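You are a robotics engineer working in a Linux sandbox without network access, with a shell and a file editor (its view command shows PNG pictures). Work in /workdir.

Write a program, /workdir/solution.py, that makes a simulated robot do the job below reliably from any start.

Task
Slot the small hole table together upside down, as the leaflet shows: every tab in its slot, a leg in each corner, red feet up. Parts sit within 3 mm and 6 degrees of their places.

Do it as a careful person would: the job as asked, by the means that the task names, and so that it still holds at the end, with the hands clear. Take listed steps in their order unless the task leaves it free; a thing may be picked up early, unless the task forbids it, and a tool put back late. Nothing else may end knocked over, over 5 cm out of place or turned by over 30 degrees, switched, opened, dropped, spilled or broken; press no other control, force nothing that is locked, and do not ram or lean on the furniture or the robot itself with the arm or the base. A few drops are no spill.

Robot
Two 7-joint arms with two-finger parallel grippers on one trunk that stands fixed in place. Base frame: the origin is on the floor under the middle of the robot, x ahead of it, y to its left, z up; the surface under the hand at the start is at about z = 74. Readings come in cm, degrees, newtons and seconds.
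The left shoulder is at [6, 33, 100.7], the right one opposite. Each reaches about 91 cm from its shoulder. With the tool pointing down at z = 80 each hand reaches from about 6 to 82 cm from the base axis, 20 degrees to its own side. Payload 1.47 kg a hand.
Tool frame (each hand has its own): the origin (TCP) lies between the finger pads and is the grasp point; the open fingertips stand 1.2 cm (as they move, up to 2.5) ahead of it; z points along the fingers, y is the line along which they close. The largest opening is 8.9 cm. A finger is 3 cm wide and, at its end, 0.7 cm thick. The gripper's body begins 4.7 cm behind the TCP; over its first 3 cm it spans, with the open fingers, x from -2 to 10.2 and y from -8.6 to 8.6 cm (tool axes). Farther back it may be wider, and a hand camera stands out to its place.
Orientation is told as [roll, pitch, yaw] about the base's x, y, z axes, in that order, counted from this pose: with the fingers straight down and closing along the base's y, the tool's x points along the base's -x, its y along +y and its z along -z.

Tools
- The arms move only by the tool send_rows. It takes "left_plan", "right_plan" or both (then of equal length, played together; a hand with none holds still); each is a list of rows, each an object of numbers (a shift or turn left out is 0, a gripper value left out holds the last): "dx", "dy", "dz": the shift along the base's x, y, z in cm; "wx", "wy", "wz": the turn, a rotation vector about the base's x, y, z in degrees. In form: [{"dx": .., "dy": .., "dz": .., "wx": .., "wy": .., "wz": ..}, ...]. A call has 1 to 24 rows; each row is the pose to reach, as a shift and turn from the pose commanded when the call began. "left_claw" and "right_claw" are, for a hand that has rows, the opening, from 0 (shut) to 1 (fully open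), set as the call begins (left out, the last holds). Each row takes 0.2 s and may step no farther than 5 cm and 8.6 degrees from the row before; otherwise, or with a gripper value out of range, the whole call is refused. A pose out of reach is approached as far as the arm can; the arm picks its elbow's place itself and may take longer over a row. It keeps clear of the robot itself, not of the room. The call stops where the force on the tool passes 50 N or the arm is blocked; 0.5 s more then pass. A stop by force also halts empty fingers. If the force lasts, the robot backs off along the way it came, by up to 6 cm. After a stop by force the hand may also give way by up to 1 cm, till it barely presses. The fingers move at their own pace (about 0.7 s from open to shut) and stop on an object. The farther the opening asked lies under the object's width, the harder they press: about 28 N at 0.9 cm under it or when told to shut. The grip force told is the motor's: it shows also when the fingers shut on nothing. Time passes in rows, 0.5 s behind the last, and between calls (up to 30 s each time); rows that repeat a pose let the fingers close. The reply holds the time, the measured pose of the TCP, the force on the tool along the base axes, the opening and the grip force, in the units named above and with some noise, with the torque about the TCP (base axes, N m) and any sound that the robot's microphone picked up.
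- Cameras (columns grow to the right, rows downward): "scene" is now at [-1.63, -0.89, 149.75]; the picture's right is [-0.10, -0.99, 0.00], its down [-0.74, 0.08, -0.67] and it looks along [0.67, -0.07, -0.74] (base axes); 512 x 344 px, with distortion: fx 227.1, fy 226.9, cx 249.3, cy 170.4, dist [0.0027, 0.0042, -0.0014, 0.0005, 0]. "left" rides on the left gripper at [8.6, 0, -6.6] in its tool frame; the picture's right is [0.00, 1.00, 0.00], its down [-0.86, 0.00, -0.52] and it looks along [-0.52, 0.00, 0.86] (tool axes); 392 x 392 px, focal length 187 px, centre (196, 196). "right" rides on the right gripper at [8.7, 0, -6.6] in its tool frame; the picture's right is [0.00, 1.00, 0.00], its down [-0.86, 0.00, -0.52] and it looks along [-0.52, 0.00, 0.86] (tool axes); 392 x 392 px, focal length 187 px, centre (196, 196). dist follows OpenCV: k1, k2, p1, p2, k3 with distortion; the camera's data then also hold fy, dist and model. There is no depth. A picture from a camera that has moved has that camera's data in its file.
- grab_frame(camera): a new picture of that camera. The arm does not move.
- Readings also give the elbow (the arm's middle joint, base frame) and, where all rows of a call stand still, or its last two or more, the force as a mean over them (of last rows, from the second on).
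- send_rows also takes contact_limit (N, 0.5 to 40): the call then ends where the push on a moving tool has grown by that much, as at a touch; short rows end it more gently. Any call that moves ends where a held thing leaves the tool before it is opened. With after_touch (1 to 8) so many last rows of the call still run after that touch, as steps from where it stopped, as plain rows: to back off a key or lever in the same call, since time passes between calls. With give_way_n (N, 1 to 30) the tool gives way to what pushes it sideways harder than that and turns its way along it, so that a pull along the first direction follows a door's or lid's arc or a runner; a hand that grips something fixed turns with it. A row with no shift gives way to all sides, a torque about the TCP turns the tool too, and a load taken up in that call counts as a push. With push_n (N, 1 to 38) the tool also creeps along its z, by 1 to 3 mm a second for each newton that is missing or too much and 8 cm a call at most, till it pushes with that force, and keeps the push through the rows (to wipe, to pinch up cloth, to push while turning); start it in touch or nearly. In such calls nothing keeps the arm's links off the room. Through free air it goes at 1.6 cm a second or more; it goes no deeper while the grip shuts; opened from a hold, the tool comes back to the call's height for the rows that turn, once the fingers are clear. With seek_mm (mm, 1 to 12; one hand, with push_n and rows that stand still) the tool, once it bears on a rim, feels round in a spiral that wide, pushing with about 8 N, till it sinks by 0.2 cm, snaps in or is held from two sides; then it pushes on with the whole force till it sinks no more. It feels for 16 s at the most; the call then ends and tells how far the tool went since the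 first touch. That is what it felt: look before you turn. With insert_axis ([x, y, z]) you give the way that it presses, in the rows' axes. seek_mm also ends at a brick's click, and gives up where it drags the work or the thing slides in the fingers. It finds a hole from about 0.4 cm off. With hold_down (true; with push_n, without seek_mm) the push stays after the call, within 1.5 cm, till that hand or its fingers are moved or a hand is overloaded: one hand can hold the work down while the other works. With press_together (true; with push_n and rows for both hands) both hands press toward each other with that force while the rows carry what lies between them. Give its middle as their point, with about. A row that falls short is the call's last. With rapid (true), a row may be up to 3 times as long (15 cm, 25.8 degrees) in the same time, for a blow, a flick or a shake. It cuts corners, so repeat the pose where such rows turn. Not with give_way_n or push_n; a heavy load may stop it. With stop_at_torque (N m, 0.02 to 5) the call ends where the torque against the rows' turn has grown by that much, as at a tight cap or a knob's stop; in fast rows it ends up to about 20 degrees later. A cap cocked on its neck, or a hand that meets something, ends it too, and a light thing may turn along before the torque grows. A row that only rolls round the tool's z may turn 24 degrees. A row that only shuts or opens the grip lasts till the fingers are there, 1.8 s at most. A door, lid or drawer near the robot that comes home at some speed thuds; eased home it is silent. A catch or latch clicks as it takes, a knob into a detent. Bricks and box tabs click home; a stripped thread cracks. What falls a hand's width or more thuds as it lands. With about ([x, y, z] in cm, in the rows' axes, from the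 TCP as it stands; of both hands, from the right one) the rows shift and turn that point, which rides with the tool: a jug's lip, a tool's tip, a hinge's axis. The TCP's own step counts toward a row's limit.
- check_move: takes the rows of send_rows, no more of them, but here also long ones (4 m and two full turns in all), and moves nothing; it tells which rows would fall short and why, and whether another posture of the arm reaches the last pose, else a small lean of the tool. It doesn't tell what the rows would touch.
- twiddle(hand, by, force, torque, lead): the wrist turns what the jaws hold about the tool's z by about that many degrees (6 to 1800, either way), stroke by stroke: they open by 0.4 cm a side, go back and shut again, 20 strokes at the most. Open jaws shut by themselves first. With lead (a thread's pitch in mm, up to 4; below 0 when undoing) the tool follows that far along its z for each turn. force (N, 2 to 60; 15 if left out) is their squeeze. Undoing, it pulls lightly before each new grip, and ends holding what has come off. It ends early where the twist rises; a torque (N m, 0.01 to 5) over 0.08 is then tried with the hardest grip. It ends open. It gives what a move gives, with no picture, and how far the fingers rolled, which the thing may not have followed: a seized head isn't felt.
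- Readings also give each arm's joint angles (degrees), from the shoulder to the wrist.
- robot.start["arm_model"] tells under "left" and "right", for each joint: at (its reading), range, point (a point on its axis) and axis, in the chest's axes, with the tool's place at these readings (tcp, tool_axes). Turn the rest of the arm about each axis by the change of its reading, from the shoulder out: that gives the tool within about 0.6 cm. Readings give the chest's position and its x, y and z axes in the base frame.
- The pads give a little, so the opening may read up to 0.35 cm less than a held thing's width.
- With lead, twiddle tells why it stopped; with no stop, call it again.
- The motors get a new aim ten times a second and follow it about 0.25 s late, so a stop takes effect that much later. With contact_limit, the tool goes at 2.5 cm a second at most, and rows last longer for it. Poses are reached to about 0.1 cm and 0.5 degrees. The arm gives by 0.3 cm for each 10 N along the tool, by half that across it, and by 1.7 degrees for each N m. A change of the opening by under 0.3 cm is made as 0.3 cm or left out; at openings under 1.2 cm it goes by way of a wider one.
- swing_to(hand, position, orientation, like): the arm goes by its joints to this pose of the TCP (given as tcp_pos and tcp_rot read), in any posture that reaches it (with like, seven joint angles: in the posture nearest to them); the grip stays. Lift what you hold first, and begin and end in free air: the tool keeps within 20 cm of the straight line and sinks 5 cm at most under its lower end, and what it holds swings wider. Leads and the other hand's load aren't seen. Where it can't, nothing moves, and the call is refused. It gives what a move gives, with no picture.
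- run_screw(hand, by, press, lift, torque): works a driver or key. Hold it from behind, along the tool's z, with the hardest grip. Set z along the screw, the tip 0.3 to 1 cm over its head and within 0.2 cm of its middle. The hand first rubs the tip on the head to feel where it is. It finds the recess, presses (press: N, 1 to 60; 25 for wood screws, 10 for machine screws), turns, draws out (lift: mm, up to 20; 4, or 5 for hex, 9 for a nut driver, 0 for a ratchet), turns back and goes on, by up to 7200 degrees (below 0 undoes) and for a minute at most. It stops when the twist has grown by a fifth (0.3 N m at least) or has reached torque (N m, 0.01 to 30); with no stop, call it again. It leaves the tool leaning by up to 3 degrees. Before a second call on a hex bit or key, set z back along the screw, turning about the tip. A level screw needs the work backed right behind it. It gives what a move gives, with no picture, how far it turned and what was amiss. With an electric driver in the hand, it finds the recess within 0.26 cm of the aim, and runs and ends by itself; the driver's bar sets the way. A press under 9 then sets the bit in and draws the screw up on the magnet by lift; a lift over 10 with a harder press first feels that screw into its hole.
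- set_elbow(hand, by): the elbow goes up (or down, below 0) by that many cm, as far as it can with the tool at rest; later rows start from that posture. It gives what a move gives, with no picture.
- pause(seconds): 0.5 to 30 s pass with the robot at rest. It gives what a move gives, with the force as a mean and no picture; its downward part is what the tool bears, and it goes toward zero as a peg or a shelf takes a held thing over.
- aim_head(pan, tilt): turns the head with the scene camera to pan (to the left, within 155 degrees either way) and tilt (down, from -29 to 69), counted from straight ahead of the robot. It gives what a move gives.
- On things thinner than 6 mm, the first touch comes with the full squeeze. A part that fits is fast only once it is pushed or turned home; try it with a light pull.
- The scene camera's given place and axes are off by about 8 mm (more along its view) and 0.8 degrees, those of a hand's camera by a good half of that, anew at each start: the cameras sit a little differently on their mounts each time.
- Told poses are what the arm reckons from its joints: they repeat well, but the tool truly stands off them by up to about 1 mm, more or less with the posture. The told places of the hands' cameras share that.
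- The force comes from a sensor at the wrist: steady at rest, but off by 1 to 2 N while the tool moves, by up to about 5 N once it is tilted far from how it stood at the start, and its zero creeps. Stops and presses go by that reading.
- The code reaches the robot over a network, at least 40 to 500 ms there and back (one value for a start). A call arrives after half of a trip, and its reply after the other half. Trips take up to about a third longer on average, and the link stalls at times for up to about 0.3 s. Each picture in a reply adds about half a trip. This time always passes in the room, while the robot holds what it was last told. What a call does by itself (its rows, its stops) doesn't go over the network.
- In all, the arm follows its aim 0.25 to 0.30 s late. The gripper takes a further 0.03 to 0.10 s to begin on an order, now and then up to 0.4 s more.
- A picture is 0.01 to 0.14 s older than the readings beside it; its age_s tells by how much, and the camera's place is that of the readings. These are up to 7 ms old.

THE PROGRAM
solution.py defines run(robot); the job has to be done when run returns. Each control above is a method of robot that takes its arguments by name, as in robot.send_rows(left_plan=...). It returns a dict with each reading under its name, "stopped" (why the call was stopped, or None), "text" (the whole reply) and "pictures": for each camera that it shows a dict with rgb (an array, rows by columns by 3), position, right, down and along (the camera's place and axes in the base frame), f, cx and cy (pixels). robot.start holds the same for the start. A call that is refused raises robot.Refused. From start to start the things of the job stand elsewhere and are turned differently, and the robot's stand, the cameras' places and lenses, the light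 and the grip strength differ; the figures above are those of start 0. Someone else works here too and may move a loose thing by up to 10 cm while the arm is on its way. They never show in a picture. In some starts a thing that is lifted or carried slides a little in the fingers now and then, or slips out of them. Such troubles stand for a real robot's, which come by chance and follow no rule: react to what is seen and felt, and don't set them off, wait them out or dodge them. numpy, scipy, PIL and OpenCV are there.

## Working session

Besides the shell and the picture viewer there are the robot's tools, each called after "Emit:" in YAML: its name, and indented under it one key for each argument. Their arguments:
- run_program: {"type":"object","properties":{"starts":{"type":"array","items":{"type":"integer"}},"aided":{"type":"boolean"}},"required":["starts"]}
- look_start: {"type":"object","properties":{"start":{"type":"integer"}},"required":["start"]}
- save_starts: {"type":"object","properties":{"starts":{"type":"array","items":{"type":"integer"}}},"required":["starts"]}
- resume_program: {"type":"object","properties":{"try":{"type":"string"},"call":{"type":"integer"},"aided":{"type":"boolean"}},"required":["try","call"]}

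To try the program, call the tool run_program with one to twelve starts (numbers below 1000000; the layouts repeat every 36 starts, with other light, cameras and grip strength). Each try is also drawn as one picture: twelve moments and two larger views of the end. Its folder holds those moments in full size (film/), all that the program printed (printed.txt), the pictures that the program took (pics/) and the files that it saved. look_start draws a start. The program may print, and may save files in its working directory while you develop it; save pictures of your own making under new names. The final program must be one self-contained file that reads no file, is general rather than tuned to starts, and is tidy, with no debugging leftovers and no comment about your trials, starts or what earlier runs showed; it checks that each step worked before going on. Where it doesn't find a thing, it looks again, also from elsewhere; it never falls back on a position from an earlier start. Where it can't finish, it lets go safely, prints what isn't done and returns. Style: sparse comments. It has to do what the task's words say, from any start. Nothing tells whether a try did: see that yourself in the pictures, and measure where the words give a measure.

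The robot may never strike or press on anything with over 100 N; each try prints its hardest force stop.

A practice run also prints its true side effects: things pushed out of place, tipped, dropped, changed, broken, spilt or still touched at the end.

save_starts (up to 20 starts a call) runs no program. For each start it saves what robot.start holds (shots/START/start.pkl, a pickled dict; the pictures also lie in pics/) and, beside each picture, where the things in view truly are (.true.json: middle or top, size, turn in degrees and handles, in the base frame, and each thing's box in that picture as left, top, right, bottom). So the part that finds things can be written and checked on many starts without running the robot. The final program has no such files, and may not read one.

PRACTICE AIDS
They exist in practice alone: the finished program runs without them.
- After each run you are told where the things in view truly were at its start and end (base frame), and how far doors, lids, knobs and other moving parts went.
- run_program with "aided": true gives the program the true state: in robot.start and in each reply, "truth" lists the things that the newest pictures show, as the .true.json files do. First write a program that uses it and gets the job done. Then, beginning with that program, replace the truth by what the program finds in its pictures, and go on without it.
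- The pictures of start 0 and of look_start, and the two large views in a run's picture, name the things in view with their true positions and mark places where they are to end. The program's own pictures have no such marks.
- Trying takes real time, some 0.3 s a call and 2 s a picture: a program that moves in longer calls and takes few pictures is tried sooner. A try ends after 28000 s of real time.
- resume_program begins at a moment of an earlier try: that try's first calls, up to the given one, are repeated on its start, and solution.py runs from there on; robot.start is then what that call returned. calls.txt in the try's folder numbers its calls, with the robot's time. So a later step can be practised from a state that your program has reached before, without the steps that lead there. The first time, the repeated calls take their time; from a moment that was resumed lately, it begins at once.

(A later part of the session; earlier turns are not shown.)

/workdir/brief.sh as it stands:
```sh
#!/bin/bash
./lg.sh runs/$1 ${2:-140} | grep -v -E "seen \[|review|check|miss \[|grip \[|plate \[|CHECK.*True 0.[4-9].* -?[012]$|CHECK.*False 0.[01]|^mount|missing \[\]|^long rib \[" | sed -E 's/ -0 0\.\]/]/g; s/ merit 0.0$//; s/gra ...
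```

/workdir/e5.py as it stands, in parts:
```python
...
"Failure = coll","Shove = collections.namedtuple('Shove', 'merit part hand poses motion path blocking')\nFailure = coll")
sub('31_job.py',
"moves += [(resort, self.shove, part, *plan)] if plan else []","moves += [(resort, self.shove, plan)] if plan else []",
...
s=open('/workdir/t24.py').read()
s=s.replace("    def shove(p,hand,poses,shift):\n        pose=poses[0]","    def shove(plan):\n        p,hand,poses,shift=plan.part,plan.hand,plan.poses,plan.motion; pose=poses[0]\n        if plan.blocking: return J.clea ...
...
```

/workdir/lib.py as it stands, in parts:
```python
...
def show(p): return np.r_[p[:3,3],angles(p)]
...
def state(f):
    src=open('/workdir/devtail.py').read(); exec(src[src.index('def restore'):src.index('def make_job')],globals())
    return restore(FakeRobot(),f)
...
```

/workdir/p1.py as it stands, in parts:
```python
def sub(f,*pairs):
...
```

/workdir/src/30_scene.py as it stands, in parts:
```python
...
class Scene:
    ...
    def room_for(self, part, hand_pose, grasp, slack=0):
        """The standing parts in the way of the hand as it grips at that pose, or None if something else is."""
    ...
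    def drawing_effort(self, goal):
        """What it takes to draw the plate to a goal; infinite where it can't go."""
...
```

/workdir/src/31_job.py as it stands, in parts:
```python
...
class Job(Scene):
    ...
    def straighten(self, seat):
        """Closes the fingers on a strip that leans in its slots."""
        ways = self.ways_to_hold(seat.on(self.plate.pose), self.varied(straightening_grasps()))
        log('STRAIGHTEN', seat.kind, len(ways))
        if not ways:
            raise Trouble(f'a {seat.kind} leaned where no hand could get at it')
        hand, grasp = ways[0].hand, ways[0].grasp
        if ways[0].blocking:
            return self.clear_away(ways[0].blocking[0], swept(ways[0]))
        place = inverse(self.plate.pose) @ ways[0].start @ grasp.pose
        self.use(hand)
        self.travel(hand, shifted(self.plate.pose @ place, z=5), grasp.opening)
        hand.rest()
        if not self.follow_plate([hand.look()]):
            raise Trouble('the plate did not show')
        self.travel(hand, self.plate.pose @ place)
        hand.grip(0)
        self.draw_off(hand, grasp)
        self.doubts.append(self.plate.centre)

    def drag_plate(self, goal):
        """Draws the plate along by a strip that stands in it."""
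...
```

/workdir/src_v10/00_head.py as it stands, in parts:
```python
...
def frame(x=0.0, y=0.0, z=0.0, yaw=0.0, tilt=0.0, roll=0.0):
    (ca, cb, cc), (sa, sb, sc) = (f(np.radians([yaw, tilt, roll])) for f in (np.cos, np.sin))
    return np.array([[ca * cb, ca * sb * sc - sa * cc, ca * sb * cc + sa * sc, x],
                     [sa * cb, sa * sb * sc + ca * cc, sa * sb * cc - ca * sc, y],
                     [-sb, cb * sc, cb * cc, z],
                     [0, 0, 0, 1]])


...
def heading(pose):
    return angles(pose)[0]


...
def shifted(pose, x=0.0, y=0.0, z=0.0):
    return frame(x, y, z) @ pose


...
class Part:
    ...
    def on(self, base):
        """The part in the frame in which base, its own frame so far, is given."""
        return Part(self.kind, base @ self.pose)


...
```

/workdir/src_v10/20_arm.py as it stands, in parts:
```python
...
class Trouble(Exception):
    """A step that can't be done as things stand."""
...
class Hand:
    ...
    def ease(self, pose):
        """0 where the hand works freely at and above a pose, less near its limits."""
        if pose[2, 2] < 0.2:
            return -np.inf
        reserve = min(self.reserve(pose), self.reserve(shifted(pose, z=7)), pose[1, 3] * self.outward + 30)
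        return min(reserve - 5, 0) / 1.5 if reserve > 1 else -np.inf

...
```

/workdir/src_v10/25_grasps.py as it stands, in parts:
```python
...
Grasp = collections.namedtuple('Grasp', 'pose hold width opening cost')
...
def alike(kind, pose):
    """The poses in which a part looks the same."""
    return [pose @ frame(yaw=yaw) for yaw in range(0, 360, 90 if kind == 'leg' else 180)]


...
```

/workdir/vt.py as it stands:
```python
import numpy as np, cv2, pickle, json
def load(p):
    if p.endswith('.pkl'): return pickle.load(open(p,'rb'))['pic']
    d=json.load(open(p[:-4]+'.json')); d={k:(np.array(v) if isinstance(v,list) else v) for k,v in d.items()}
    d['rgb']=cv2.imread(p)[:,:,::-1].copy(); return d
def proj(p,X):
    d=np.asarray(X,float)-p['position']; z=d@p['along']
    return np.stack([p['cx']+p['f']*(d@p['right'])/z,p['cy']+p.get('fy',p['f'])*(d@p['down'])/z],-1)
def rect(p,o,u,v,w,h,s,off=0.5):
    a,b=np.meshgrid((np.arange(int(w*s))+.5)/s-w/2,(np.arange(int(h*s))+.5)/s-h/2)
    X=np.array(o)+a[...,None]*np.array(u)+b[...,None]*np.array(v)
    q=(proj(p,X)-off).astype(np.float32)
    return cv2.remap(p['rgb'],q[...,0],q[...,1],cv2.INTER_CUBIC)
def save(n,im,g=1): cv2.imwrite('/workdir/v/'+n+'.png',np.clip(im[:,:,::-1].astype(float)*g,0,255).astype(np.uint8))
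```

View /workdir/runs/051_start2047/film.png

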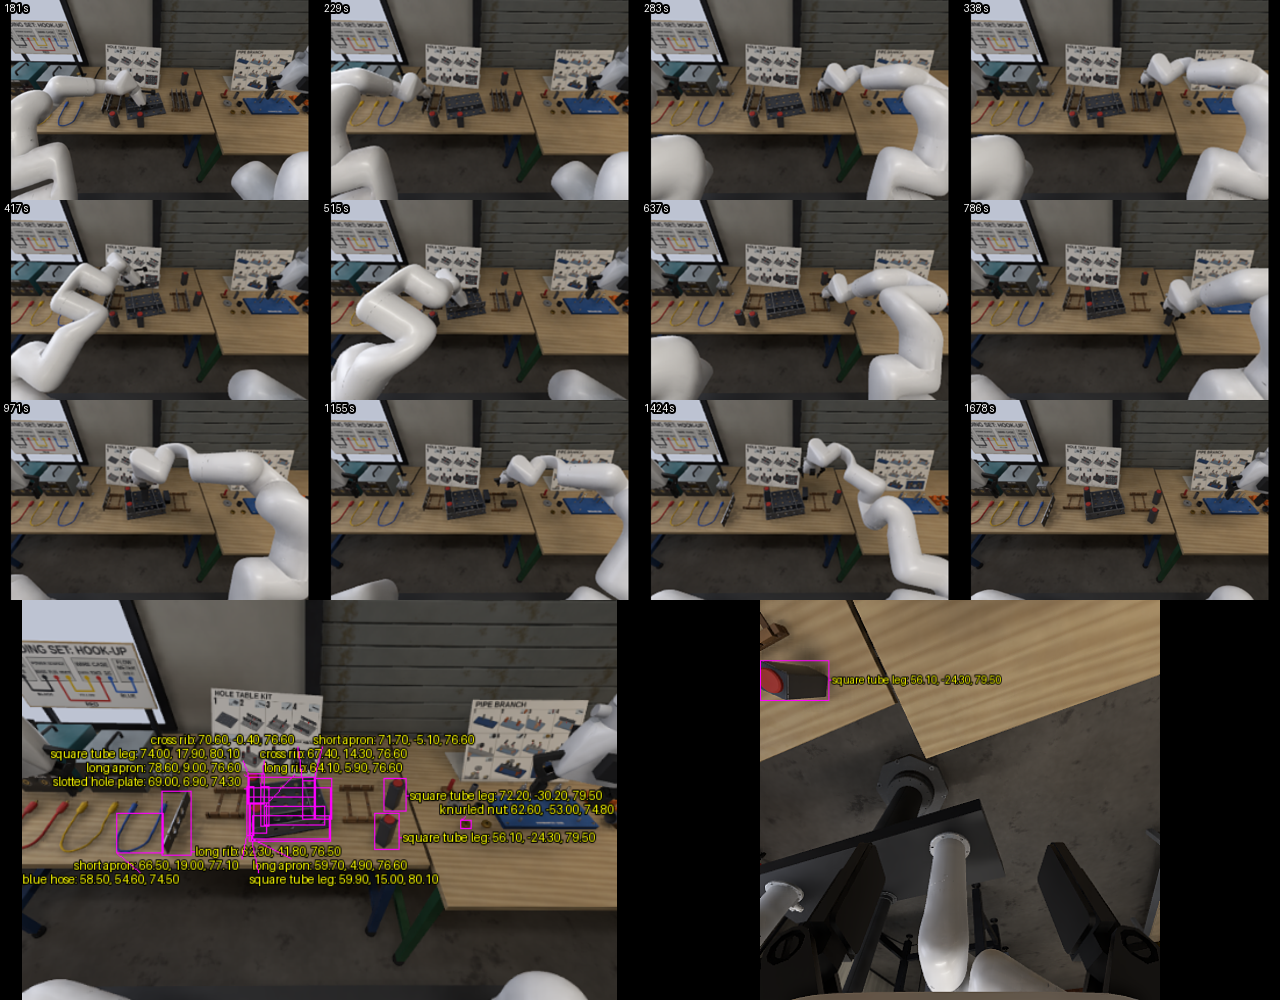

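```bash
cd /workdir && grep -v "^      \[" runs/051_start2047/log.txt | cut -c1-150 | tail -32; cat > t30.py <<'E'
from lib import *
f=sorted(glob.glob('runs/051_start2047/state*.pkl'))[-1]
J=state(f); print(f,[ (s.kind,s.pose[:2,3]) for s in J.crooked],show(J.plate.pose))
for seat in J.crooked:
    part=seat.on(J.plate.pose); print(part.kind,show(part.pose))
    for pose in alike(part.kind,part.pose):
        for x in (0,-2,2,4,-4,6):
            print(round(heading(pose)),x,[ (t,[round(float(h.ease(pose@frame(x,0,1,tilt=t))),1) for h in J.hands], J.room_for(part,pose@frame(x,0,1,tilt=t),Grasp(frame(),frame(),.4,3.2,0)) is not None) for t in (15,25,45,60)])
E
python3 t30.py
```

```text
take leg right [ 54.16 -18.72  76.06  -0.38 -87.1  -89.83] grasp [ 0.9  0.  -3.   0.  75.   0. ] merit -2.8
   seen [ 0.15  0.07  0.15 -2.09  0.07 -0.11] 0.85 61
   seen [-0.18  0.   -0.25  0.35 -0.38 -0.1 ] 0.72 52
   seen [-0.01  0.01  0.02  0.02  0.14  0.09] 0.68 49
   gripped 0.1 [ 54.27 -21.8   76.98 -90.1  -15.2   -1.2 ] F [ 0.  -0.1 -0.6] T [-0.02 -0.1  -0.01] w 3.99 
   gripped 0.1 [ 54.27 -21.8   76.98 -90.1  -15.2   -1.2 ] F [ 0.  -0.1 -0.6] T [-0.02 -0.1  -0.01] w 3.99 
   down [ 55.44 -23.59  81.94 134.5   74.9   -0.5 ] F [-0.3 -0.4 -1.5] T [-0.14 -0.09 -0.01] w 3.99 stopped in row 6 (right hand): the force on the to
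== call 958
STRAIGHTEN long apron 0
TROUBLE a long apron leaned where no hand could get at it
   plate [ 68.95   6.99  74.64 102.52] 0.64 1142
   PLATE SEARCHED [ 68.95   6.99  74.65 102.52  -0.     0.  ]
   review leg [-0.03  0.03 -0.   -0.74 -0.    0.  ] 0.78 194
   review leg [ 0.05  0.03 -0.05 -0.58 -0.    0.  ] 0.7 230
== call 970
STRAIGHTEN long apron 0
TROUBLE a long apron leaned where no hand could get at it
   plate [ 68.97   6.97  74.66 102.35] 0.68 1444
   review leg [ 0.01 -0.02 -0.    0.15 -0.    0.  ] 0.69 247
== call 982
STRAIGHTEN long apron 0
TROUBLE a long apron leaned where no hand could get at it
   plate [ 68.97   6.99  74.64 102.39] 0.74 1861
   review leg [-0.    0.01 -0.    0.06 -0.    0.  ] 0.68 215
== call 994
STRAIGHTEN long apron 0
TROUBLE a long apron leaned where no hand could get at it
   plate [ 68.96   7.01  74.66 102.39] 0.74 2037
   review leg [ 0.03 -0.    0.01 -0.79 -0.    0.  ] 0.71 214
== call 1006
STRAIGHTEN long apron 0
GAVE UP dev: repeated a long apron leaned where no hand could get at it
runs/051_start2047/state1006.pkl [('long apron', array([ 0.  , -9.52])), ('short apron', array([12.02,  0.  ])), ('short apron', array([-12.02,   0.  ]))] [ 68.96   7.01  74.6  102.39  -0.     0.  ]
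long apron [ 78.26   9.05  79.1  102.39  -0.     0.  ]
102 0 [(15, [-inf, -inf], True), (25, [-inf, -inf], False), (45, [-1.1, -inf], False), (60, [-0.7, -inf], False)]
102 -2 [(15, [-inf, -inf], True), (25, [-inf, -inf], True), (45, [-1.6, -inf], False), (60, [-1.1, -inf], False)]
102 2 [(15, [-inf, -inf], True), (25, [-2.4, -inf], False), (45, [-0.7, -inf], False), (60, [-0.4, -inf], False)]
102 4 [(15, [-inf, -inf], False), (25, [-1.9, -inf], False), (45, [-0.3, -inf], False), (60, [-0.0, -inf], False)]
102 -4 [(15, [-inf, -inf], True), (25, [-inf, -inf], True), (45, [-2.1, -inf], False), (60, [-1.6, -inf], False)]
102 6 [(15, [-2.6, -inf], False), (25, [-1.5, -inf], False), (45, [0.0, -inf], False), (60, [0.0, -inf], False)]
-78 0 [(15, [-inf, -inf], True), (25, [-inf, -inf], True), (45, [-inf, -inf], True), (60, [-inf, -inf], True)]
-78 -2 [(15, [-inf, -inf], True), (25, [-inf, -inf], True), (45, [-inf, -inf], True), (60, [-inf, -inf], True)]
-78 2 [(15, [-inf, -inf], True), (25, [-inf, -inf], True), (45, [-inf, -inf], True), (60, [-inf, -inf], True)]
-78 4 [(15, [-inf, -inf], True), (25, [-inf, -inf], True), (45, [-inf, -inf], True), (60, [-inf, -inf], True)]
-78 -4 [(15, [-inf, -inf], True), (25, [-inf, -inf], True), (45, [-inf, -inf], True), (60, [-inf, -inf], True)]
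-78 6 [(15, [-inf, -inf], False), (25, [-inf, -inf], False), (45, [-inf, -inf], False), (60, [-inf, -inf], False)]
short apron [  66.38   18.75   79.1  -167.61   -0.      0.  ]
-168 0 [(15, [0.0, -inf], True), (25, [0.0, -2.5], False), (45, [0.0, 0.0], False), (60, [0.0, 0.0], False)]
-168 -2 [(15, [0.0, -inf], True), (25, [0.0, -inf], False), (45, [0.0, -0.4], False), (60, [0.0, 0.0], False)]
-168 2 [(15, [0.0, -inf], False), (25, [0.0, -1.4], False), (45, [0.0, 0.0], False), (60, [0.0, 0.0], False)]
-168 4 [(15, [0.0, -2.5], False), (25, [0.0, -0.3], False), (45, [0.0, 0.0], False), (60, [0.0, 0.0], False)]
-168 -4 [(15, [0.0, -inf], False), (25, [0.0, -inf], False), (45, [0.0, -1.6], False), (60, [0.0, -0.5], False)]
-168 6 [(15, [0.0, -1.4], False), (25, [0.0, 0.0], False), (45, [0.0, 0.0], False), (60, [0.0, 0.0], False)]
12 0 [(15, [-inf, -inf], True), (25, [-inf, -inf], False), (45, [-inf, -inf], False), (60, [-inf, -inf], False)]
12 -2 [(15, [-inf, -inf], True), (25, [-inf, -inf], False), (45, [-inf, -inf], False), (60, [-inf, -inf], False)]
12 2 [(15, [-inf, -inf], False), (25, [-inf, -inf], False), (45, [-inf, -inf], False), (60, [-inf, -inf], False)]
12 4 [(15, [-inf, -inf], False), (25, [-inf, -inf], False), (45, [-inf, -inf], False), (60, [-inf, -inf], False)]
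12 -4 [(15, [-inf, -inf], False), (25, [-inf, -inf], False), (45, [-inf, -inf], False), (60, [-inf, -inf], False)]
12 6 [(15, [-inf, -inf], False), (25, [-inf, -inf], False), (45, [-inf, -inf], False), (60, [-inf, -inf], False)]
short apron [  71.54   -4.73   79.1  -167.61   -0.      0.  ]
-168 0 [(15, [-inf, 0.0], True), (25, [-1.0, 0.0], True), (45, [0.0, 0.0], True), (60, [0.0, 0.0], True)]
-168 -2 [(15, [-inf, -0.3], True), (25, [-1.9, 0.0], True), (45, [0.0, 0.0], True), (60, [0.0, 0.0], True)]
-168 2 [(15, [-1.9, 0.0], True), (25, [-0.1, 0.0], True), (45, [0.0, 0.0], True), (60, [0.0, 0.0], True)]
-168 4 [(15, [-1.0, 0.0], False), (25, [0.0, 0.0], False), (45, [0.0, 0.0], False), (60, [0.0, 0.0], False)]
-168 -4 [(15, [-inf, -1.6], True), (25, [-inf, 0.0], True), (45, [0.0, 0.0], True), (60, [0.0, 0.0], True)]
-168 6 [(15, [-0.2, 0.0], False), (25, [0.0, 0.0], False), (45, [0.0, 0.0], False), (60, [0.0, 0.0], False)]
12 0 [(15, [-inf, -inf], True), (25, [-inf, -inf], True), (45, [-inf, -inf], False), (60, [-inf, -inf], False)]
12 -2 [(15, [-inf, -inf], True), (25, [-inf, -inf], True), (45, [-inf, -inf], True), (60, [-inf, -inf], False)]
12 2 [(15, [-inf, -inf], True), (25, [-inf, -inf], True), (45, [-inf, -inf], False), (60, [-inf, -inf], False)]
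12 4 [(15, [-inf, -inf], True), (25, [-inf, -inf], True), (45, [-inf, -inf], False), (60, [-inf, -inf], False)]
12 -4 [(15, [-inf, -inf], False), (25, [-inf, -inf], False), (45, [-inf, -inf], False), (60, [-inf, -inf], False)]
12 6 [(15, [-inf, -inf], True), (25, [-inf, -inf], True), (45, [-inf, -inf], False), (60, [-inf, -inf], False)]
```

```bash
cd /workdir && python3 - <<'E'
from p1 import sub
sub('31_job.py',"""        if not ways:
            raise Trouble(f'a {seat.kind} leaned where no hand could get at it')
""","""        if not ways:
            nearer = min((shifted(self.plate.pose, -3, y) for y in (0, -1.5, 1.5)), key=self.drawing_effort)
            if self.drawing_effort(nearer) == np.inf:
                raise Trouble(f'a {seat.kind} leaned where no hand could get at it')
            return self.drag_plate(nearer)
""")
E
cat > t30.py <<'E'
from lib import *
J=state('runs/051_start2047/state1006.pkl')
def drag(goal): print('drag',show(goal)); J.plate=Part('plate',goal)
J.drag_plate=drag
for k in range(3):
    try: J.straighten(J.crooked[0])
    except Exception as e: print(repr(e)[:100]); break
E
python3 t30.py; ./build.sh devtail.py
```

```text
STRAIGHTEN long apron 0
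drag [ 65.96   5.51  74.6  102.39  -0.     0.  ]
STRAIGHTEN long apron 3
AttributeError("'FakeRobot' object has no attribute 'send_rows'")
2263 solution.py
```

Emit:
run_program:
  starts: [2048,2049,2050,2051,2052,2053,2054,2055,2056,2057,2058,2059]

```text
start 2048: the program ran to its end; ended at 736 s after 503 calls; force stops 0; side effects: none; picture: runs/052_start2048/film.png
truly, at the start (base frame, cm): slotted hole plate middle [67.1, -6.3, 74.3], turned 80.0 degrees; long rib middle [67.0, 22.6, 76.9], turned 0.0 degrees; long apron middle [67.0, 19.2, 76.9], turned 0.0 degrees; long rib middle [67.0, 15.8, 76.9], turned 0.0 degrees; long apron middle [67.0, 12.4, 76.9], turned 0.0 degrees; cross rib middle [67.0, -23.4, 76.9], turned 0.0 degrees; short apron middle [67.0, -26.8, 76.9], turned 0.0 degrees; cross rib middle [67.0, -30.2, 76.9], turned 0.0 degrees; short apron middle [67.0, -33.6, 76.9], turned 0.0 degrees; square tube leg middle [81.1, -35.2, 79.5], turned 4.0 degrees; square tube leg middle [49.8, -35.7, 79.5], turned 120.0 degrees; square tube leg middle [54.0, -27.1, 79.5], turned -2.0 degrees; square tube leg middle [49.1, 3.7, 79.5], turned 170.0 degrees; knurled nut middle [57.6, -63.0, 74.8], turned -90.0 degrees; pipe flange middle [65.4, -62.0, 74.9], turned -90.0 degrees; stop peg middle [73.6, -62.5, 77.5], turned -90.0 degrees
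truly, at the end (base frame, cm): slotted hole plate middle [67.1, -6.3, 74.3], turned 80.0 degrees; long rib middle [62.2, -5.5, 76.6], turned -100.0 degrees; long apron middle [57.7, -4.6, 76.6], turned -100.0 degrees; long rib middle [72.0, -7.2, 76.6], turned 80.0 degrees; long apron middle [76.4, -8.1, 76.6], turned 80.0 degrees; cross rib middle [68.4, 1.0, 76.6], turned -10.0 degrees; short apron middle [65.0, -18.2, 76.6], turned -10.0 degrees; cross rib middle [65.8, -13.7, 76.6], turned -10.0 degrees; short apron middle [69.2, 5.5, 76.6], turned -10.0 degrees; square tube leg middle [76.0, 2.0, 80.1], turned -10.0 degrees; square tube leg middle [58.2, -14.6, 80.1], turned 170.0 degrees; square tube leg middle [72.5, -17.2, 80.1], turned 80.0 degrees; square tube leg middle [61.6, 4.5, 80.1], turned 170.0 degrees; blue hose middle [53.5, 44.5, 74.5]; knurled nut middle [57.6, -63.0, 74.8], turned -90.0 degrees
The table is assembled.

start 2049: the program ran to its end; ended at 1005 s after 567 calls; force stops 0; side effects: none; picture: runs/052_start2049/film.png
truly, at the start (base frame, cm): slotted hole plate middle [72.3, -7.3, 74.3], turned -80.0 degrees; long rib middle [72.0, 22.6, 76.9], turned 0.0 degrees; long apron middle [72.0, 19.2, 76.9], turned 0.0 degrees; long rib middle [72.0, 15.8, 76.9], turned 0.0 degrees; long apron middle [72.0, 12.4, 76.9], turned 0.0 degrees; cross rib middle [72.0, -23.4, 76.9], turned 0.0 degrees; short apron middle [72.0, -26.8, 76.9], turned 0.0 degrees; cross rib middle [72.0, -30.2, 76.9], turned 0.0 degrees; short apron middle [72.0, -33.6, 76.9], turned 0.0 degrees; square tube leg middle [66.0, -40.6, 79.5], turned -18.0 degrees; square tube leg middle [91.2, -34.8, 79.5], turned -127.0 degrees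; square tube leg middle [54.6, -29.1, 79.5], turned -37.0 degrees; square tube leg middle [52.9, 2.5, 79.5], turned 55.0 degrees; blue hose middle [58.5, 44.6, 74.5]; yellow plug middle [69.4, 56.3, 75.0], turned -90.0 degrees; blue plug middle [69.7, 49.7, 74.8], turned -90.0 degrees
truly, at the end (base frame, cm): slotted hole plate middle [60.8, -4.9, 74.3], turned -82.0 degrees; long rib middle [55.8, -5.7, 76.6], turned -82.0 degrees; long apron middle [51.3, -6.3, 76.6], turned -82.0 degrees; long rib middle [65.7, -4.3, 76.6], turned -82.0 degrees; long apron middle [70.2, -3.6, 76.6], turned -82.0 degrees; cross rib middle [61.8, -12.4, 76.6], turned 8.0 degrees; short apron middle [62.5, -16.8, 76.6], turned 8.0 degrees; cross rib middle [59.7, 2.5, 76.6], turned 8.0 degrees; short apron middle [59.0, 7.0, 76.6], turned 8.0 degrees; square tube leg middle [69.2, -13.6, 80.1], turned 98.0 degrees; square tube leg middle [52.3, 3.7, 80.1], turned -82.0 degrees; square tube leg middle [54.9, -15.6, 80.1], turned -82.0 degrees; square tube leg middle [66.6, 5.8, 80.1], turned 98.0 degrees; blue hose middle [58.5, 44.6, 74.5]
The table is assembled.

start 2050: the program ran to its end; ended at 884 s after 591 calls; force stops 0; side effects: none; picture: runs/052_start2050/film.png
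truly, at the start (base frame, cm): slotted hole plate middle [65.9, 5.7, 74.3], turned -101.0 degrees; long rib middle [67.0, 32.6, 76.9], turned 0.0 degrees; long apron middle [67.0, 29.2, 76.9], turned 0.0 degrees; long rib middle [67.0, 25.8, 76.9], turned 0.0 degrees; long apron middle [67.0, 22.4, 76.9], turned 0.0 degrees; cross rib middle [67.0, -13.4, 76.9], turned 0.0 degrees; short apron middle [67.0, -16.8, 76.9], turned 0.0 degrees; cross rib middle [67.0, -20.2, 76.9], turned 0.0 degrees; short apron middle [67.0, -23.6, 76.9], turned 0.0 degrees; square tube leg middle [51.6, -23.1, 79.5], turned 109.0 degrees; square tube leg middle [78.6, -29.7, 79.5], turned 20.0 degrees; square tube leg middle [49.2, -16.0, 79.5], turned 74.0 degrees; square tube leg middle [48.7, -3.0, 79.5], turned -77.0 degrees
truly, at the end (base frame, cm): slotted hole plate middle [58.1, 3.0, 74.3], turned -100.0 degrees; long rib middle [53.1, 3.8, 76.6], turned -100.0 degrees; long apron middle [67.4, 1.4, 76.6], turned -100.0 degrees; long rib middle [63.0, 2.1, 76.6], turned -100.0 degrees; long apron middle [48.7, 4.7, 76.6], turned -100.0 degrees; cross rib middle [56.8, -4.4, 76.6], turned -10.0 degrees; short apron middle [56.1, -8.8, 76.6], turned -10.0 degrees; cross rib middle [59.3, 10.4, 76.6], turned -10.0 degrees; short apron middle [60.1, 14.9, 76.6], turned -10.0 degrees; square tube leg middle [66.9, 11.4, 80.1], turned 80.0 degrees; square tube leg middle [52.5, 13.8, 80.1], turned -10.0 degrees; square tube leg middle [63.6, -7.8, 80.1], turned 80.0 degrees; square tube leg middle [49.2, -5.4, 80.1], turned -100.0 degrees; blue hose middle [53.5, 54.6, 74.5]; knurled nut middle [57.6, -53.0, 74.8], turned -90.0 degrees; knurled nut middle [57.6, -60.0,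 74.8], turned -90.0 degrees
Setback: a leg slipped out of the fingers
The table is assembled.

start 2051: the program ran to its end; ended at 978 s after 583 calls; force stops 0; side effects: none; picture: runs/052_start2051/film.png
truly, at the start (base frame, cm): slotted hole plate middle [69.1, 11.8, 74.3], turned -84.0 degrees; long rib middle [67.0, 37.6, 76.9], turned 0.0 degrees; long apron middle [67.0, 34.2, 76.9], turned 0.0 degrees; long rib middle [67.0, 30.8, 76.9], turned 0.0 degrees; long apron middle [67.0, 27.4, 76.9], turned 0.0 degrees; cross rib middle [67.0, -8.4, 76.9], turned 0.0 degrees; short apron middle [67.0, -11.8, 76.9], turned 0.0 degrees; cross rib middle [67.0, -15.2, 76.9], turned 0.0 degrees; short apron middle [67.0, -18.6, 76.9], turned 0.0 degrees; square tube leg middle [52.2, -4.4, 79.5], turned 83.0 degrees; square tube leg middle [52.0, -12.3, 79.5], turned 22.0 degrees; square tube leg middle [47.9, 17.7, 79.5], turned 78.0 degrees; square tube leg middle [48.1, 8.0, 79.5], turned 167.0 degrees
truly, at the end (base frame, cm): slotted hole plate middle [69.1, 11.8, 74.3], turned -84.0 degrees; long rib middle [74.1, 12.3, 76.6], turned -84.0 degrees; long apron middle [78.6, 12.8, 76.6], turned -84.0 degrees; long rib middle [64.2, 11.2, 76.6], turned -84.0 degrees; long apron middle [59.7, 10.8, 76.6], turned -84.0 degrees; cross rib middle [68.4, 19.2, 76.6], turned 6.0 degrees; short apron middle [67.9, 23.7, 76.6], turned 6.0 degrees; cross rib middle [70.0, 4.3, 76.6], turned 6.0 degrees; short apron middle [70.5, -0.2, 76.6], turned 6.0 degrees; square tube leg middle [63.0, 1.3, 80.1], turned 96.0 degrees; square tube leg middle [61.0, 20.7, 80.1], turned 6.0 degrees; square tube leg middle [77.4, 2.8, 80.1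], turned -173.0 degrees; square tube leg middle [75.3, 22.2, 80.1], turned -83.0 degrees; knurled nut middle [57.6, -48.0, 74.8], turned -90.0 degrees; blue hose middle [53.5, 59.6, 74.5]; knurled nut middle [57.6, -55.0, 74.8], turned -90.0 degrees
Setback: a cross rib slipped out of the fingers
The table is assembled.

start 2052: the program ran to its end; ended at 1303 s after 694 calls; force stops 0; side effects: none; picture: runs/052_start2052/film.png
truly, at the start (base frame, cm): slotted hole plate middle [75.1, -0.9, 74.3], turned -93.0 degrees; long rib middle [72.0, 27.6, 76.9], turned 0.0 degrees; long apron middle [72.0, 24.2, 76.9], turned 0.0 degrees; long rib middle [72.0, 20.8, 76.9], turned 0.0 degrees; long apron middle [72.0, 17.4, 76.9], turned 0.0 degrees; cross rib middle [72.0, -18.4, 76.9], turned 0.0 degrees; short apron middle [72.0, -21.8, 76.9], turned 0.0 degrees; cross rib middle [72.0, -25.2, 76.9], turned 0.0 degrees; short apron middle [72.0, -28.6, 76.9], turned 0.0 degrees; square tube leg middle [58.9, -9.7, 79.5], turned -29.0 degrees; square tube leg middle [74.3, -34.4, 79.5], turned -100.0 degrees; square tube leg middle [55.0, -3.3, 79.5], turned 96.0 degrees; square tube leg middle [51.7, -15.0, 79.5], turned 135.0 degrees; blue hose middle [58.5, 49.6, 74.5]; yellow plug middle [69.4, 61.3, 75.0], turned -90.0 degrees; blue plug middle [69.7, 54.7, 74.8], turned -90.0 degrees
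truly, at the end (base frame, cm): slotted hole plate middle [59.3, 0.2, 74.3], turned -94.0 degrees; long rib middle [54.3, 0.5, 76.6], turned -94.0 degrees; long apron middle [68.8, -0.5, 76.6], turned -94.0 degrees; long rib middle [64.3, -0.2, 76.6], turned -94.0 degrees; long apron middle [49.8, 0.8, 76.6], turned -94.0 degrees; cross rib middle [59.8, 7.6, 76.6], turned -4.0 degrees; short apron middle [58.4, -11.8, 76.6], turned -4.0 degrees; cross rib middle [58.7, -7.3, 76.6], turned -4.0 degrees; short apron middle [60.1, 12.1, 76.6], turned -4.0 degrees; square tube leg middle [51.3, -9.1, 80.1], turned -4.0 degrees; square tube leg middle [52.7, 10.4, 80.1], turned -94.0 degrees; square tube leg middle [67.3, 9.3, 80.1], turned 86.0 degrees; square tube leg middle [65.8, -10.1, 80.1], turned 86.0 degrees; blue hose middle [58.5, 49.6, 74.5]
Setback: a leg slipped out of the fingers
The table is assembled.

start 2053: the program ran to its end; ended at 801 s after 500 calls; force stops 0; side effects: none; picture: runs/052_start2053/film.png
truly, at the start (base frame, cm): slotted hole plate middle [63.2, -0.9, 74.3], turned -97.0 degrees; long rib middle [62.0, 27.6, 76.9], turned 0.0 degrees; long apron middle [62.0, 24.2, 76.9], turned 0.0 degrees; long rib middle [62.0, 20.8, 76.9], turned 0.0 degrees; long apron middle [62.0, 17.4, 76.9], turned 0.0 degrees; cross rib middle [62.0, -18.4, 76.9], turned 0.0 degrees; short apron middle [62.0, -21.8, 76.9], turned 0.0 degrees; cross rib middle [62.0, -25.2, 76.9], turned 0.0 degrees; short apron middle [62.0, -28.6, 76.9], turned 0.0 degrees; square tube leg middle [43.5, -25.7, 79.5], turned -148.0 degrees; square tube leg middle [45.0, -17.0, 79.5], turned -159.0 degrees; square tube leg middle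 [46.0, 21.3, 79.5], turned -173.0 degrees; square tube leg middle [42.7, 2.3, 79.5], turned -144.0 degrees
truly, at the end (base frame, cm): slotted hole plate middle [63.2, -0.9, 74.3], turned -97.0 degrees; long rib middle [58.2, -0.3, 76.6], turned -97.0 degrees; long apron middle [53.7, 0.2, 76.6], turned -97.0 degrees; long rib middle [68.1, -1.6, 76.6], turned -97.0 degrees; long apron middle [72.6, -2.1, 76.6], turned 83.0 degrees; cross rib middle [64.1, 6.5, 76.6], turned -7.0 degrees; short apron middle [61.7, -12.9, 76.6], turned -7.0 degrees; cross rib middle [62.3, -8.4, 76.6], turned -7.0 degrees; short apron middle [64.6, 11.0, 76.6], turned -7.0 degrees; square tube leg middle [69.2, -11.4, 80.1], turned -97.0 degrees; square tube leg middle [54.9, -9.7, 80.1], turned 173.0 degrees; square tube leg middle [71.5, 7.9, 80.1], turned -96.0 degrees; square tube leg middle [57.1, 9.6, 80.1], turned 173.0 degrees; blue hose middle [48.5, 49.6, 74.5]; knurled nut middle [52.6, -58.0, 74.8], turned -90.0 degrees; blue plug middle [59.7, 44.3, 74.8], turned -90.0 degrees
The table is assembled.

start 2054: the program ran to its end; ended at 891 s after 560 calls; force stops 0; side effects: none; picture: runs/052_start2054/film.png
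truly, at the start (base frame, cm): slotted hole plate middle [54.7, 6.8, 74.3], turned -91.0 degrees; long rib middle [57.0, 32.6, 76.9], turned 0.0 degrees; long apron middle [57.0, 29.2, 76.9], turned 0.0 degrees; long rib middle [57.0, 25.8, 76.9], turned 0.0 degrees; long apron middle [57.0, 22.4, 76.9], turned 0.0 degrees; cross rib middle [57.0, -13.4, 76.9], turned 0.0 degrees; short apron middle [57.0, -16.8, 76.9], turned 0.0 degrees; cross rib middle [57.0, -20.2, 76.9], turned 0.0 degrees; short apron middle [57.0, -23.6, 76.9], turned 0.0 degrees; square tube leg middle [71.4, -32.5, 79.5], turned -6.0 degrees; square tube leg middle [38.3, -8.7, 79.5], turned 50.0 degrees; square tube leg middle [39.4, 23.1, 79.5], turned -42.0 degrees; square tube leg middle [38.0, 3.9, 79.5], turned -76.0 degrees
truly, at the end (base frame, cm): slotted hole plate middle [54.7, 6.8, 74.3], turned -91.0 degrees; long rib middle [49.7, 6.9, 76.6], turned -92.0 degrees; long apron middle [45.2, 7.0, 76.6], turned -91.0 degrees; long rib middle [59.7, 6.7, 76.6], turned -91.0 degrees; long apron middle [64.2, 6.5, 76.6], turned -91.0 degrees; cross rib middle [54.5, -0.7, 76.6], turned -1.0 degrees; short apron middle [54.4, -5.2, 76.6], turned -2.0 degrees; cross rib middle [54.9, 14.3, 76.6], turned -1.0 degrees; short apron middle [55.1, 18.8, 76.6], turned -1.0 degrees; square tube leg middle [47.7, 16.8, 80.1], turned -2.0 degrees; square tube leg middle [61.8, -3.1, 80.1], turned -91.0 degrees; square tube leg middle [47.1, -2.8, 80.1], turned -92.0 degrees; square tube leg middle [62.2, 16.4, 80.1], turned -91.0 degrees; blue hose middle [43.5, 54.5, 74.5]; knurled nut middle [47.6, -53.0, 74.8], turned -90.0 degrees; knurled nut middle [47.6, -60.0, 74.8], turned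 -90.0 degrees
Setback: a leg slipped out of the fingers
The table is assembled.

start 2055: the program ran to its end; ended at 1020 s after 601 calls; force stops 0; side effects: none; picture: runs/052_start2055/film.png
truly, at the start (base frame, cm): slotted hole plate middle [61.8, 2.0, 74.3], turned -178.0 degrees; long rib middle [62.0, 32.6, 76.9], turned 0.0 degrees; long apron middle [62.0, 29.2, 76.9], turned 0.0 degrees; long rib middle [62.0, 25.8, 76.9], turned 0.0 degrees; long apron middle [62.0, 22.4, 76.9], turned 0.0 degrees; cross rib middle [62.0, -13.4, 76.9], turned 0.0 degrees; short apron middle [62.0, -16.8, 76.9], turned 0.0 degrees; cross rib middle [62.0, -20.2, 76.9], turned 0.0 degrees; short apron middle [62.0, -23.6, 76.9], turned 0.0 degrees; square tube leg middle [59.9, -29.2, 79.5], turned 135.0 degrees; square tube leg middle [41.7, -29.6, 79.5], turned 104.0 degrees; square tube leg middle [47.3, -13.4, 79.5], turned 7.0 degrees; square tube leg middle [43.9, -22.8, 79.5], turned 7.0 degrees; blue plug middle [59.7, 49.3, 74.8], turned -90.0 degrees; leaflet middle [89.7, 3.5, 87.3], turned -82.0 degrees; blue hose middle [48.5, 54.6, 74.5]
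truly, at the end (base frame, cm): slotted hole plate middle [61.8, 2.0, 74.3], turned -178.0 degrees; long rib middle [61.6, 7.0, 76.6], turned 2.0 degrees; long apron middle [61.4, 11.5, 76.6], turned 2.0 degrees; long rib middle [61.9, -3.0, 76.6], turned 2.0 degrees; long apron middle [62.1, -7.5, 76.6], turned 2.0 degrees; cross rib middle [69.3, 2.3, 76.6], turned -88.0 degrees; short apron middle [73.8, 2.4, 76.6], turned -88.0 degrees; cross rib middle [54.3, 1.7, 76.6], turned 92.0 degrees; short apron middle [49.8, 1.5, 76.6], turned 92.0 degrees; square tube leg middle [52.3, -5.6, 80.1], turned -178.0 degrees; square tube leg middle [51.8, 8.9, 80.1], turned -178.0 degrees; square tube leg middle [71.2, 9.5, 80.1], turned 92.0 degrees; square tube leg middle [71.7, -4.9, 80.1], turned 92.0 degrees; blue hose middle [48.5, 54.6, 74.5]; knurled nut middle [52.6, -53.0, 74.8], turned -90.0 degrees; knurled nut middle [52.6, -60.0, 74.8], turned -90.0 degrees
The table is assembled.

start 2056: the program ran to its end; ended at 1876 s after 1116 calls; force stops 0; side effects: none; picture: runs/052_start2056/film.png
truly, at the start (base frame, cm): slotted hole plate middle [71.6, 12.0, 74.3], turned -86.0 degrees; long rib middle [72.0, 37.6, 76.9], turned 0.0 degrees; long apron middle [72.0, 34.2, 76.9], turned 0.0 degrees; long rib middle [72.0, 30.8, 76.9], turned 0.0 degrees; long apron middle [72.0, 27.4, 76.9], turned 0.0 degrees; cross rib middle [72.0, -8.4, 76.9], turned 0.0 degrees; short apron middle [72.0, -11.8, 76.9], turned 0.0 degrees; cross rib middle [72.0, -15.2, 76.9], turned 0.0 degrees; short apron middle [72.0, -18.6, 76.9], turned 0.0 degrees; square tube leg middle [54.2, -2.9, 79.5], turned -100.0 degrees; square tube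 leg middle [55.2, -12.5, 79.5], turned 61.0 degrees; square tube leg middle [56.2, 15.7, 79.5], turned -167.0 degrees; square tube leg middle [53.9, 6.3, 79.5], turned -101.0 degrees; knurled nut middle [62.6, -55.0, 74.8], turned -90.0 degrees; knurled nut middle [62.6, -48.0, 74.8], turned -90.0 degrees; branch saddle middle [69.6, -55.0, 75.5], turned -90.0 degrees
truly, at the end (base frame, cm): slotted hole plate middle [61.6, 9.4, 74.3], turned -85.0 degrees; long rib middle [66.5, 9.8, 76.6], turned -85.0 degrees; long apron middle [71.0, 10.2, 76.6], turned -85.0 degrees; long rib middle [56.6, 9.0, 76.6], turned -85.0 degrees; long apron middle [52.1, 8.5, 76.6], turned -85.0 degrees; cross rib middle [60.9, 16.8, 76.6], turned 5.0 degrees; short apron middle [60.5, 21.4, 76.6], turned 5.0 degrees; cross rib middle [62.2, 1.9, 76.6], turned -175.0 degrees; short apron middle [62.6, -2.6, 76.6], turned 5.0 degrees; square tube leg middle [55.1, -1.0, 80.1], turned -175.0 degrees; square tube leg middle [69.6, 0.3, 80.1], turned 95.0 degrees; square tube leg middle [53.4, 18.5, 80.1], turned -175.0 degrees; square tube leg middle [68.0, 19.6, 80.1], turned 5.0 degrees; blue hose middle [58.5, 59.5, 74.5]; knurled nut middle [62.6, -48.0, 74.8], turned -90.0 degrees; knurled nut middle [62.6, -55.0, 74.8], turned -90.0 degrees
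Setback: a leg slipped out of the fingers
Setback: a cross rib slipped out of the fingers
Setback: a leg slipped out of the fingers
The table is assembled.

start 2057: the program ran to its end; ended at 1295 s after 808 calls; force stops 0; side effects: none; picture: runs/052_start2057/film.png
truly, at the start (base frame, cm): slotted hole plate middle [58.2, 4.4, 74.3], turned -100.0 degrees; long rib middle [62.0, 32.6, 76.9], turned 0.0 degrees; long apron middle [62.0, 29.2, 76.9], turned 0.0 degrees; long rib middle [62.0, 25.8, 76.9], turned 0.0 degrees; long apron middle [62.0, 22.4, 76.9], turned 0.0 degrees; cross rib middle [62.0, -13.4, 76.9], turned 0.0 degrees; short apron middle [62.0, -16.8, 76.9], turned 0.0 degrees; cross rib middle [62.0, -20.2, 76.9], turned 0.0 degrees; short apron middle [62.0, -23.6, 76.9], turned 0.0 degrees; square tube leg middle [54.4, -29.9, 79.5], turned 66.0 degrees; square tube leg middle [64.3, -29.0, 79.5], turned 61.0 degrees; square tube leg middle [44.1, 26.4, 79.5], turned 51.0 degrees; square tube leg middle [48.9, -14.5, 79.5], turned -178.0 degrees; knurled nut middle [52.6, -60.0, 74.8], turned -90.0 degrees; knurled nut middle [52.6, -53.0, 74.8], turned -90.0 degrees; branch saddle middle [59.6, -60.0, 75.5], turned -90.0 degrees
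truly, at the end (base frame, cm): slotted hole plate middle [58.2, 4.4, 74.3], turned -100.0 degrees; long rib middle [53.3, 5.4, 76.6], turned -100.0 degrees; long apron middle [67.5, 2.7, 76.6], turned -101.0 degrees; long rib middle [63.1, 3.6, 76.6], turned -101.0 degrees; long apron middle [48.8, 6.2, 76.6], turned -100.0 degrees; cross rib middle [56.9, -2.9, 76.6], turned -11.0 degrees; short apron middle [56.0, -7.4, 76.6], turned -10.0 degrees; cross rib middle [59.5, 11.8, 76.6], turned -10.0 degrees; short apron middle [60.4, 16.3, 76.6], turned -10.0 degrees; square tube leg middle [49.2, -3.8, 80.1], turned 80.0 degrees; square tube leg middle [52.8, 15.4, 80.1], turned 80.0 degrees; square tube leg middle [63.5, -6.5, 80.1], turned -100.0 degrees; square tube leg middle [67.1, 12.8, 80.1], turned 170.0 degrees; blue hose middle [48.5, 54.6, 74.5]; knurled nut middle [52.6, -53.0, 74.8], turned -90.0 degrees; knurled nut middle [52.6, -60.0, 74.8], turned -90.0 degrees
Setback: a cross rib slipped out of the fingers
Setback: a long apron slipped out of the fingers
Setback: a leg slipped out of the fingers
Setback: the hand met something on its way up
Setback: a leg slipped out of the fingers
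Setback: a leg slipped out of the fingers
Setback: a leg slipped out of the fingers
Setback: a leg slipped out of the fingers
The table is assembled.

start 2058: the program ran to its end; ended at 783 s after 505 calls; force stops 0; side effects: none; picture: runs/052_start2058/film.png
truly, at the start (base frame, cm): slotted hole plate middle [62.8, -3.5, 74.3], turned -92.0 degrees; long rib middle [62.0, 22.6, 76.9], turned 0.0 degrees; long apron middle [62.0, 19.2, 76.9], turned 0.0 degrees; long rib middle [62.0, 15.8, 76.9], turned 0.0 degrees; long apron middle [62.0, 12.4, 76.9], turned 0.0 degrees; cross rib middle [62.0, -23.4, 76.9], turned 0.0 degrees; short apron middle [62.0, -26.8, 76.9], turned 0.0 degrees; cross rib middle [62.0, -30.2, 76.9], turned 0.0 degrees; short apron middle [62.0, -33.6, 76.9], turned 0.0 degrees; square tube leg middle [47.2, -16.1, 79.5], turned 24.0 degrees; square tube leg middle [67.5, -42.3, 79.5], turned 167.0 degrees; square tube leg middle [45.1, -5.9, 79.5], turned 95.0 degrees; square tube leg middle [46.4, -26.5, 79.5], turned -157.0 degrees; blue plug middle [59.7, 39.3, 74.8], turned -90.0 degrees; knurled nut middle [52.6, -63.0, 74.8], turned -90.0 degrees; pipe flange middle [60.4, -62.0, 74.9], turned -90.0 degrees
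truly, at the end (base frame, cm): slotted hole plate middle [62.8, -3.5, 74.3], turned -92.0 degrees; long rib middle [57.8, -3.3, 76.6], turned -92.0 degrees; long apron middle [53.2, -3.2, 76.6], turned -92.0 degrees; long rib middle [67.8, -3.7, 76.6], turned 88.0 degrees; long apron middle [72.3, -3.9, 76.6], turned 88.0 degrees; cross rib middle [62.5, -11.0, 76.6], turned -2.0 degrees; short apron middle [62.3, -15.5, 76.6], turned -2.0 degrees; cross rib middle [63.1, 4.0, 76.6], turned -2.0 degrees; short apron middle [63.2, 8.5, 76.6], turned -2.0 degrees; square tube leg middle [69.6, -13.5, 80.1], turned 87.0 degrees; square tube leg middle [55.1, -13.0, 80.1], turned -92.0 degrees; square tube leg middle [70.4, 5.9, 80.1], turned 178.0 degrees; square tube leg middle [55.9, 6.6, 80.1], turned -92.0 degrees; blue hose middle [48.5, 44.6, 74.5]; knurled nut middle [52.6, -63.0, 74.8], turned -90.0 degrees; blue plug middle [59.7, 49.7, 74.8], turned -90.0 degrees
The table is assembled.

start 2059: the program ran to its end; ended at 713 s after 504 calls; force stops 0; side effects: none; picture: runs/052_start2059/film.png
truly, at the start (base frame, cm): slotted hole plate middle [59.1, 0.8, 74.3], turned 104.0 degrees; long rib middle [62.0, 27.6, 76.9], turned 0.0 degrees; long apron middle [62.0, 24.2, 76.9], turned 0.0 degrees; long rib middle [62.0, 20.8, 76.9], turned 0.0 degrees; long apron middle [62.0, 17.4, 76.9], turned 0.0 degrees; cross rib middle [62.0, -18.4, 76.9], turned 0.0 degrees; short apron middle [62.0, -21.8, 76.9], turned 0.0 degrees; cross rib middle [62.0, -25.2, 76.9], turned 0.0 degrees; short apron middle [62.0, -28.6, 76.9], turned 0.0 degrees; square tube leg middle [48.0, -18.7, 79.5], turned 7.0 degrees; square tube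 leg middle [43.1, -31.2, 79.5], turned -48.0 degrees; square tube leg middle [42.5, 14.8, 79.5], turned -92.0 degrees; square tube leg middle [41.4, -12.1, 79.5], turned -50.0 degrees; knurled nut middle [52.6, -58.0, 74.8], turned -90.0 degrees; pipe flange middle [60.4, -57.0, 74.9], turned -90.0 degrees; stop peg middle [68.6, -57.5, 77.5], turned -90.0 degrees
truly, at the end (base frame, cm): slotted hole plate middle [59.1, 0.8, 74.3], turned 104.0 degrees; long rib middle [54.3, -0.4, 76.6], turned -76.0 degrees; long apron middle [68.4, 3.0, 76.6], turned -77.0 degrees; long rib middle [64.0, 1.9, 76.6], turned -77.0 degrees; long apron middle [49.8, -1.5, 76.6], turned -76.0 degrees; cross rib middle [57.4, 8.1, 76.6], turned 14.0 degrees; short apron middle [61.9, -10.9, 76.6], turned 13.0 degrees; cross rib middle [60.9, -6.5, 76.6], turned 13.0 degrees; short apron middle [56.3, 12.5, 76.6], turned 14.0 degrees; square tube leg middle [63.9, 12.0, 80.1], turned 14.0 degrees; square tube leg middle [54.4, -10.4, 80.1], turned -77.0 degrees; square tube leg middle [49.8, 8.5, 80.1], turned -76.0 degrees; square tube leg middle [68.4, -7.0, 80.1], turned 13.0 degrees; blue hose middle [48.5, 49.6, 74.5]; knurled nut middle [52.6, -58.0, 74.8], turned -90.0 degrees; blue plug middle [59.7, 44.3, 74.8], turned -90.0 degrees
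The table is assembled.
```

```bash
cd /workdir; cat b2.sh; ./b2.sh 052_start2057 | cut -c1-170 | head -120
```

```text
#!/bin/bash
./brief.sh $1 $2 | sed -E 's/[0-9]+:take (long rib|cross rib|long apron|short apron|leg) (left|right) \[[^]]*\]( grasp \[[^]]*\])?( merit -?[0-9]+)? ?\| FITTED [a-z ]+\|/./g; s/ PLATE SEARCHED \[[^]]*\]\|/PS|/g; s/array\(//g; s/, 0, [01]\)//g'
...158:park at [44 -27 85 90]|take leg right [64 -28 85 152] |176:take cross rib right [61 -20 79 -179] |TROUBLE a cross rib slipped out of the fingers| FOUND ('cross rib
```

```bash
cd /workdir && ./b2.sh 052_start2056 | cut -c1-150 | head -150
```

```text
.84:drag to [59 7 74 93]|park at [63 -29 85 90]|take leg right [53 6 84 168] |TROUBLE a leg slipped out of the fingers| FOUND ('leg', [63, -29, 84, 90
CHECK short apron True 0 -9|1079:STRAIGHTEN short apron 4|1101:DONE|
```

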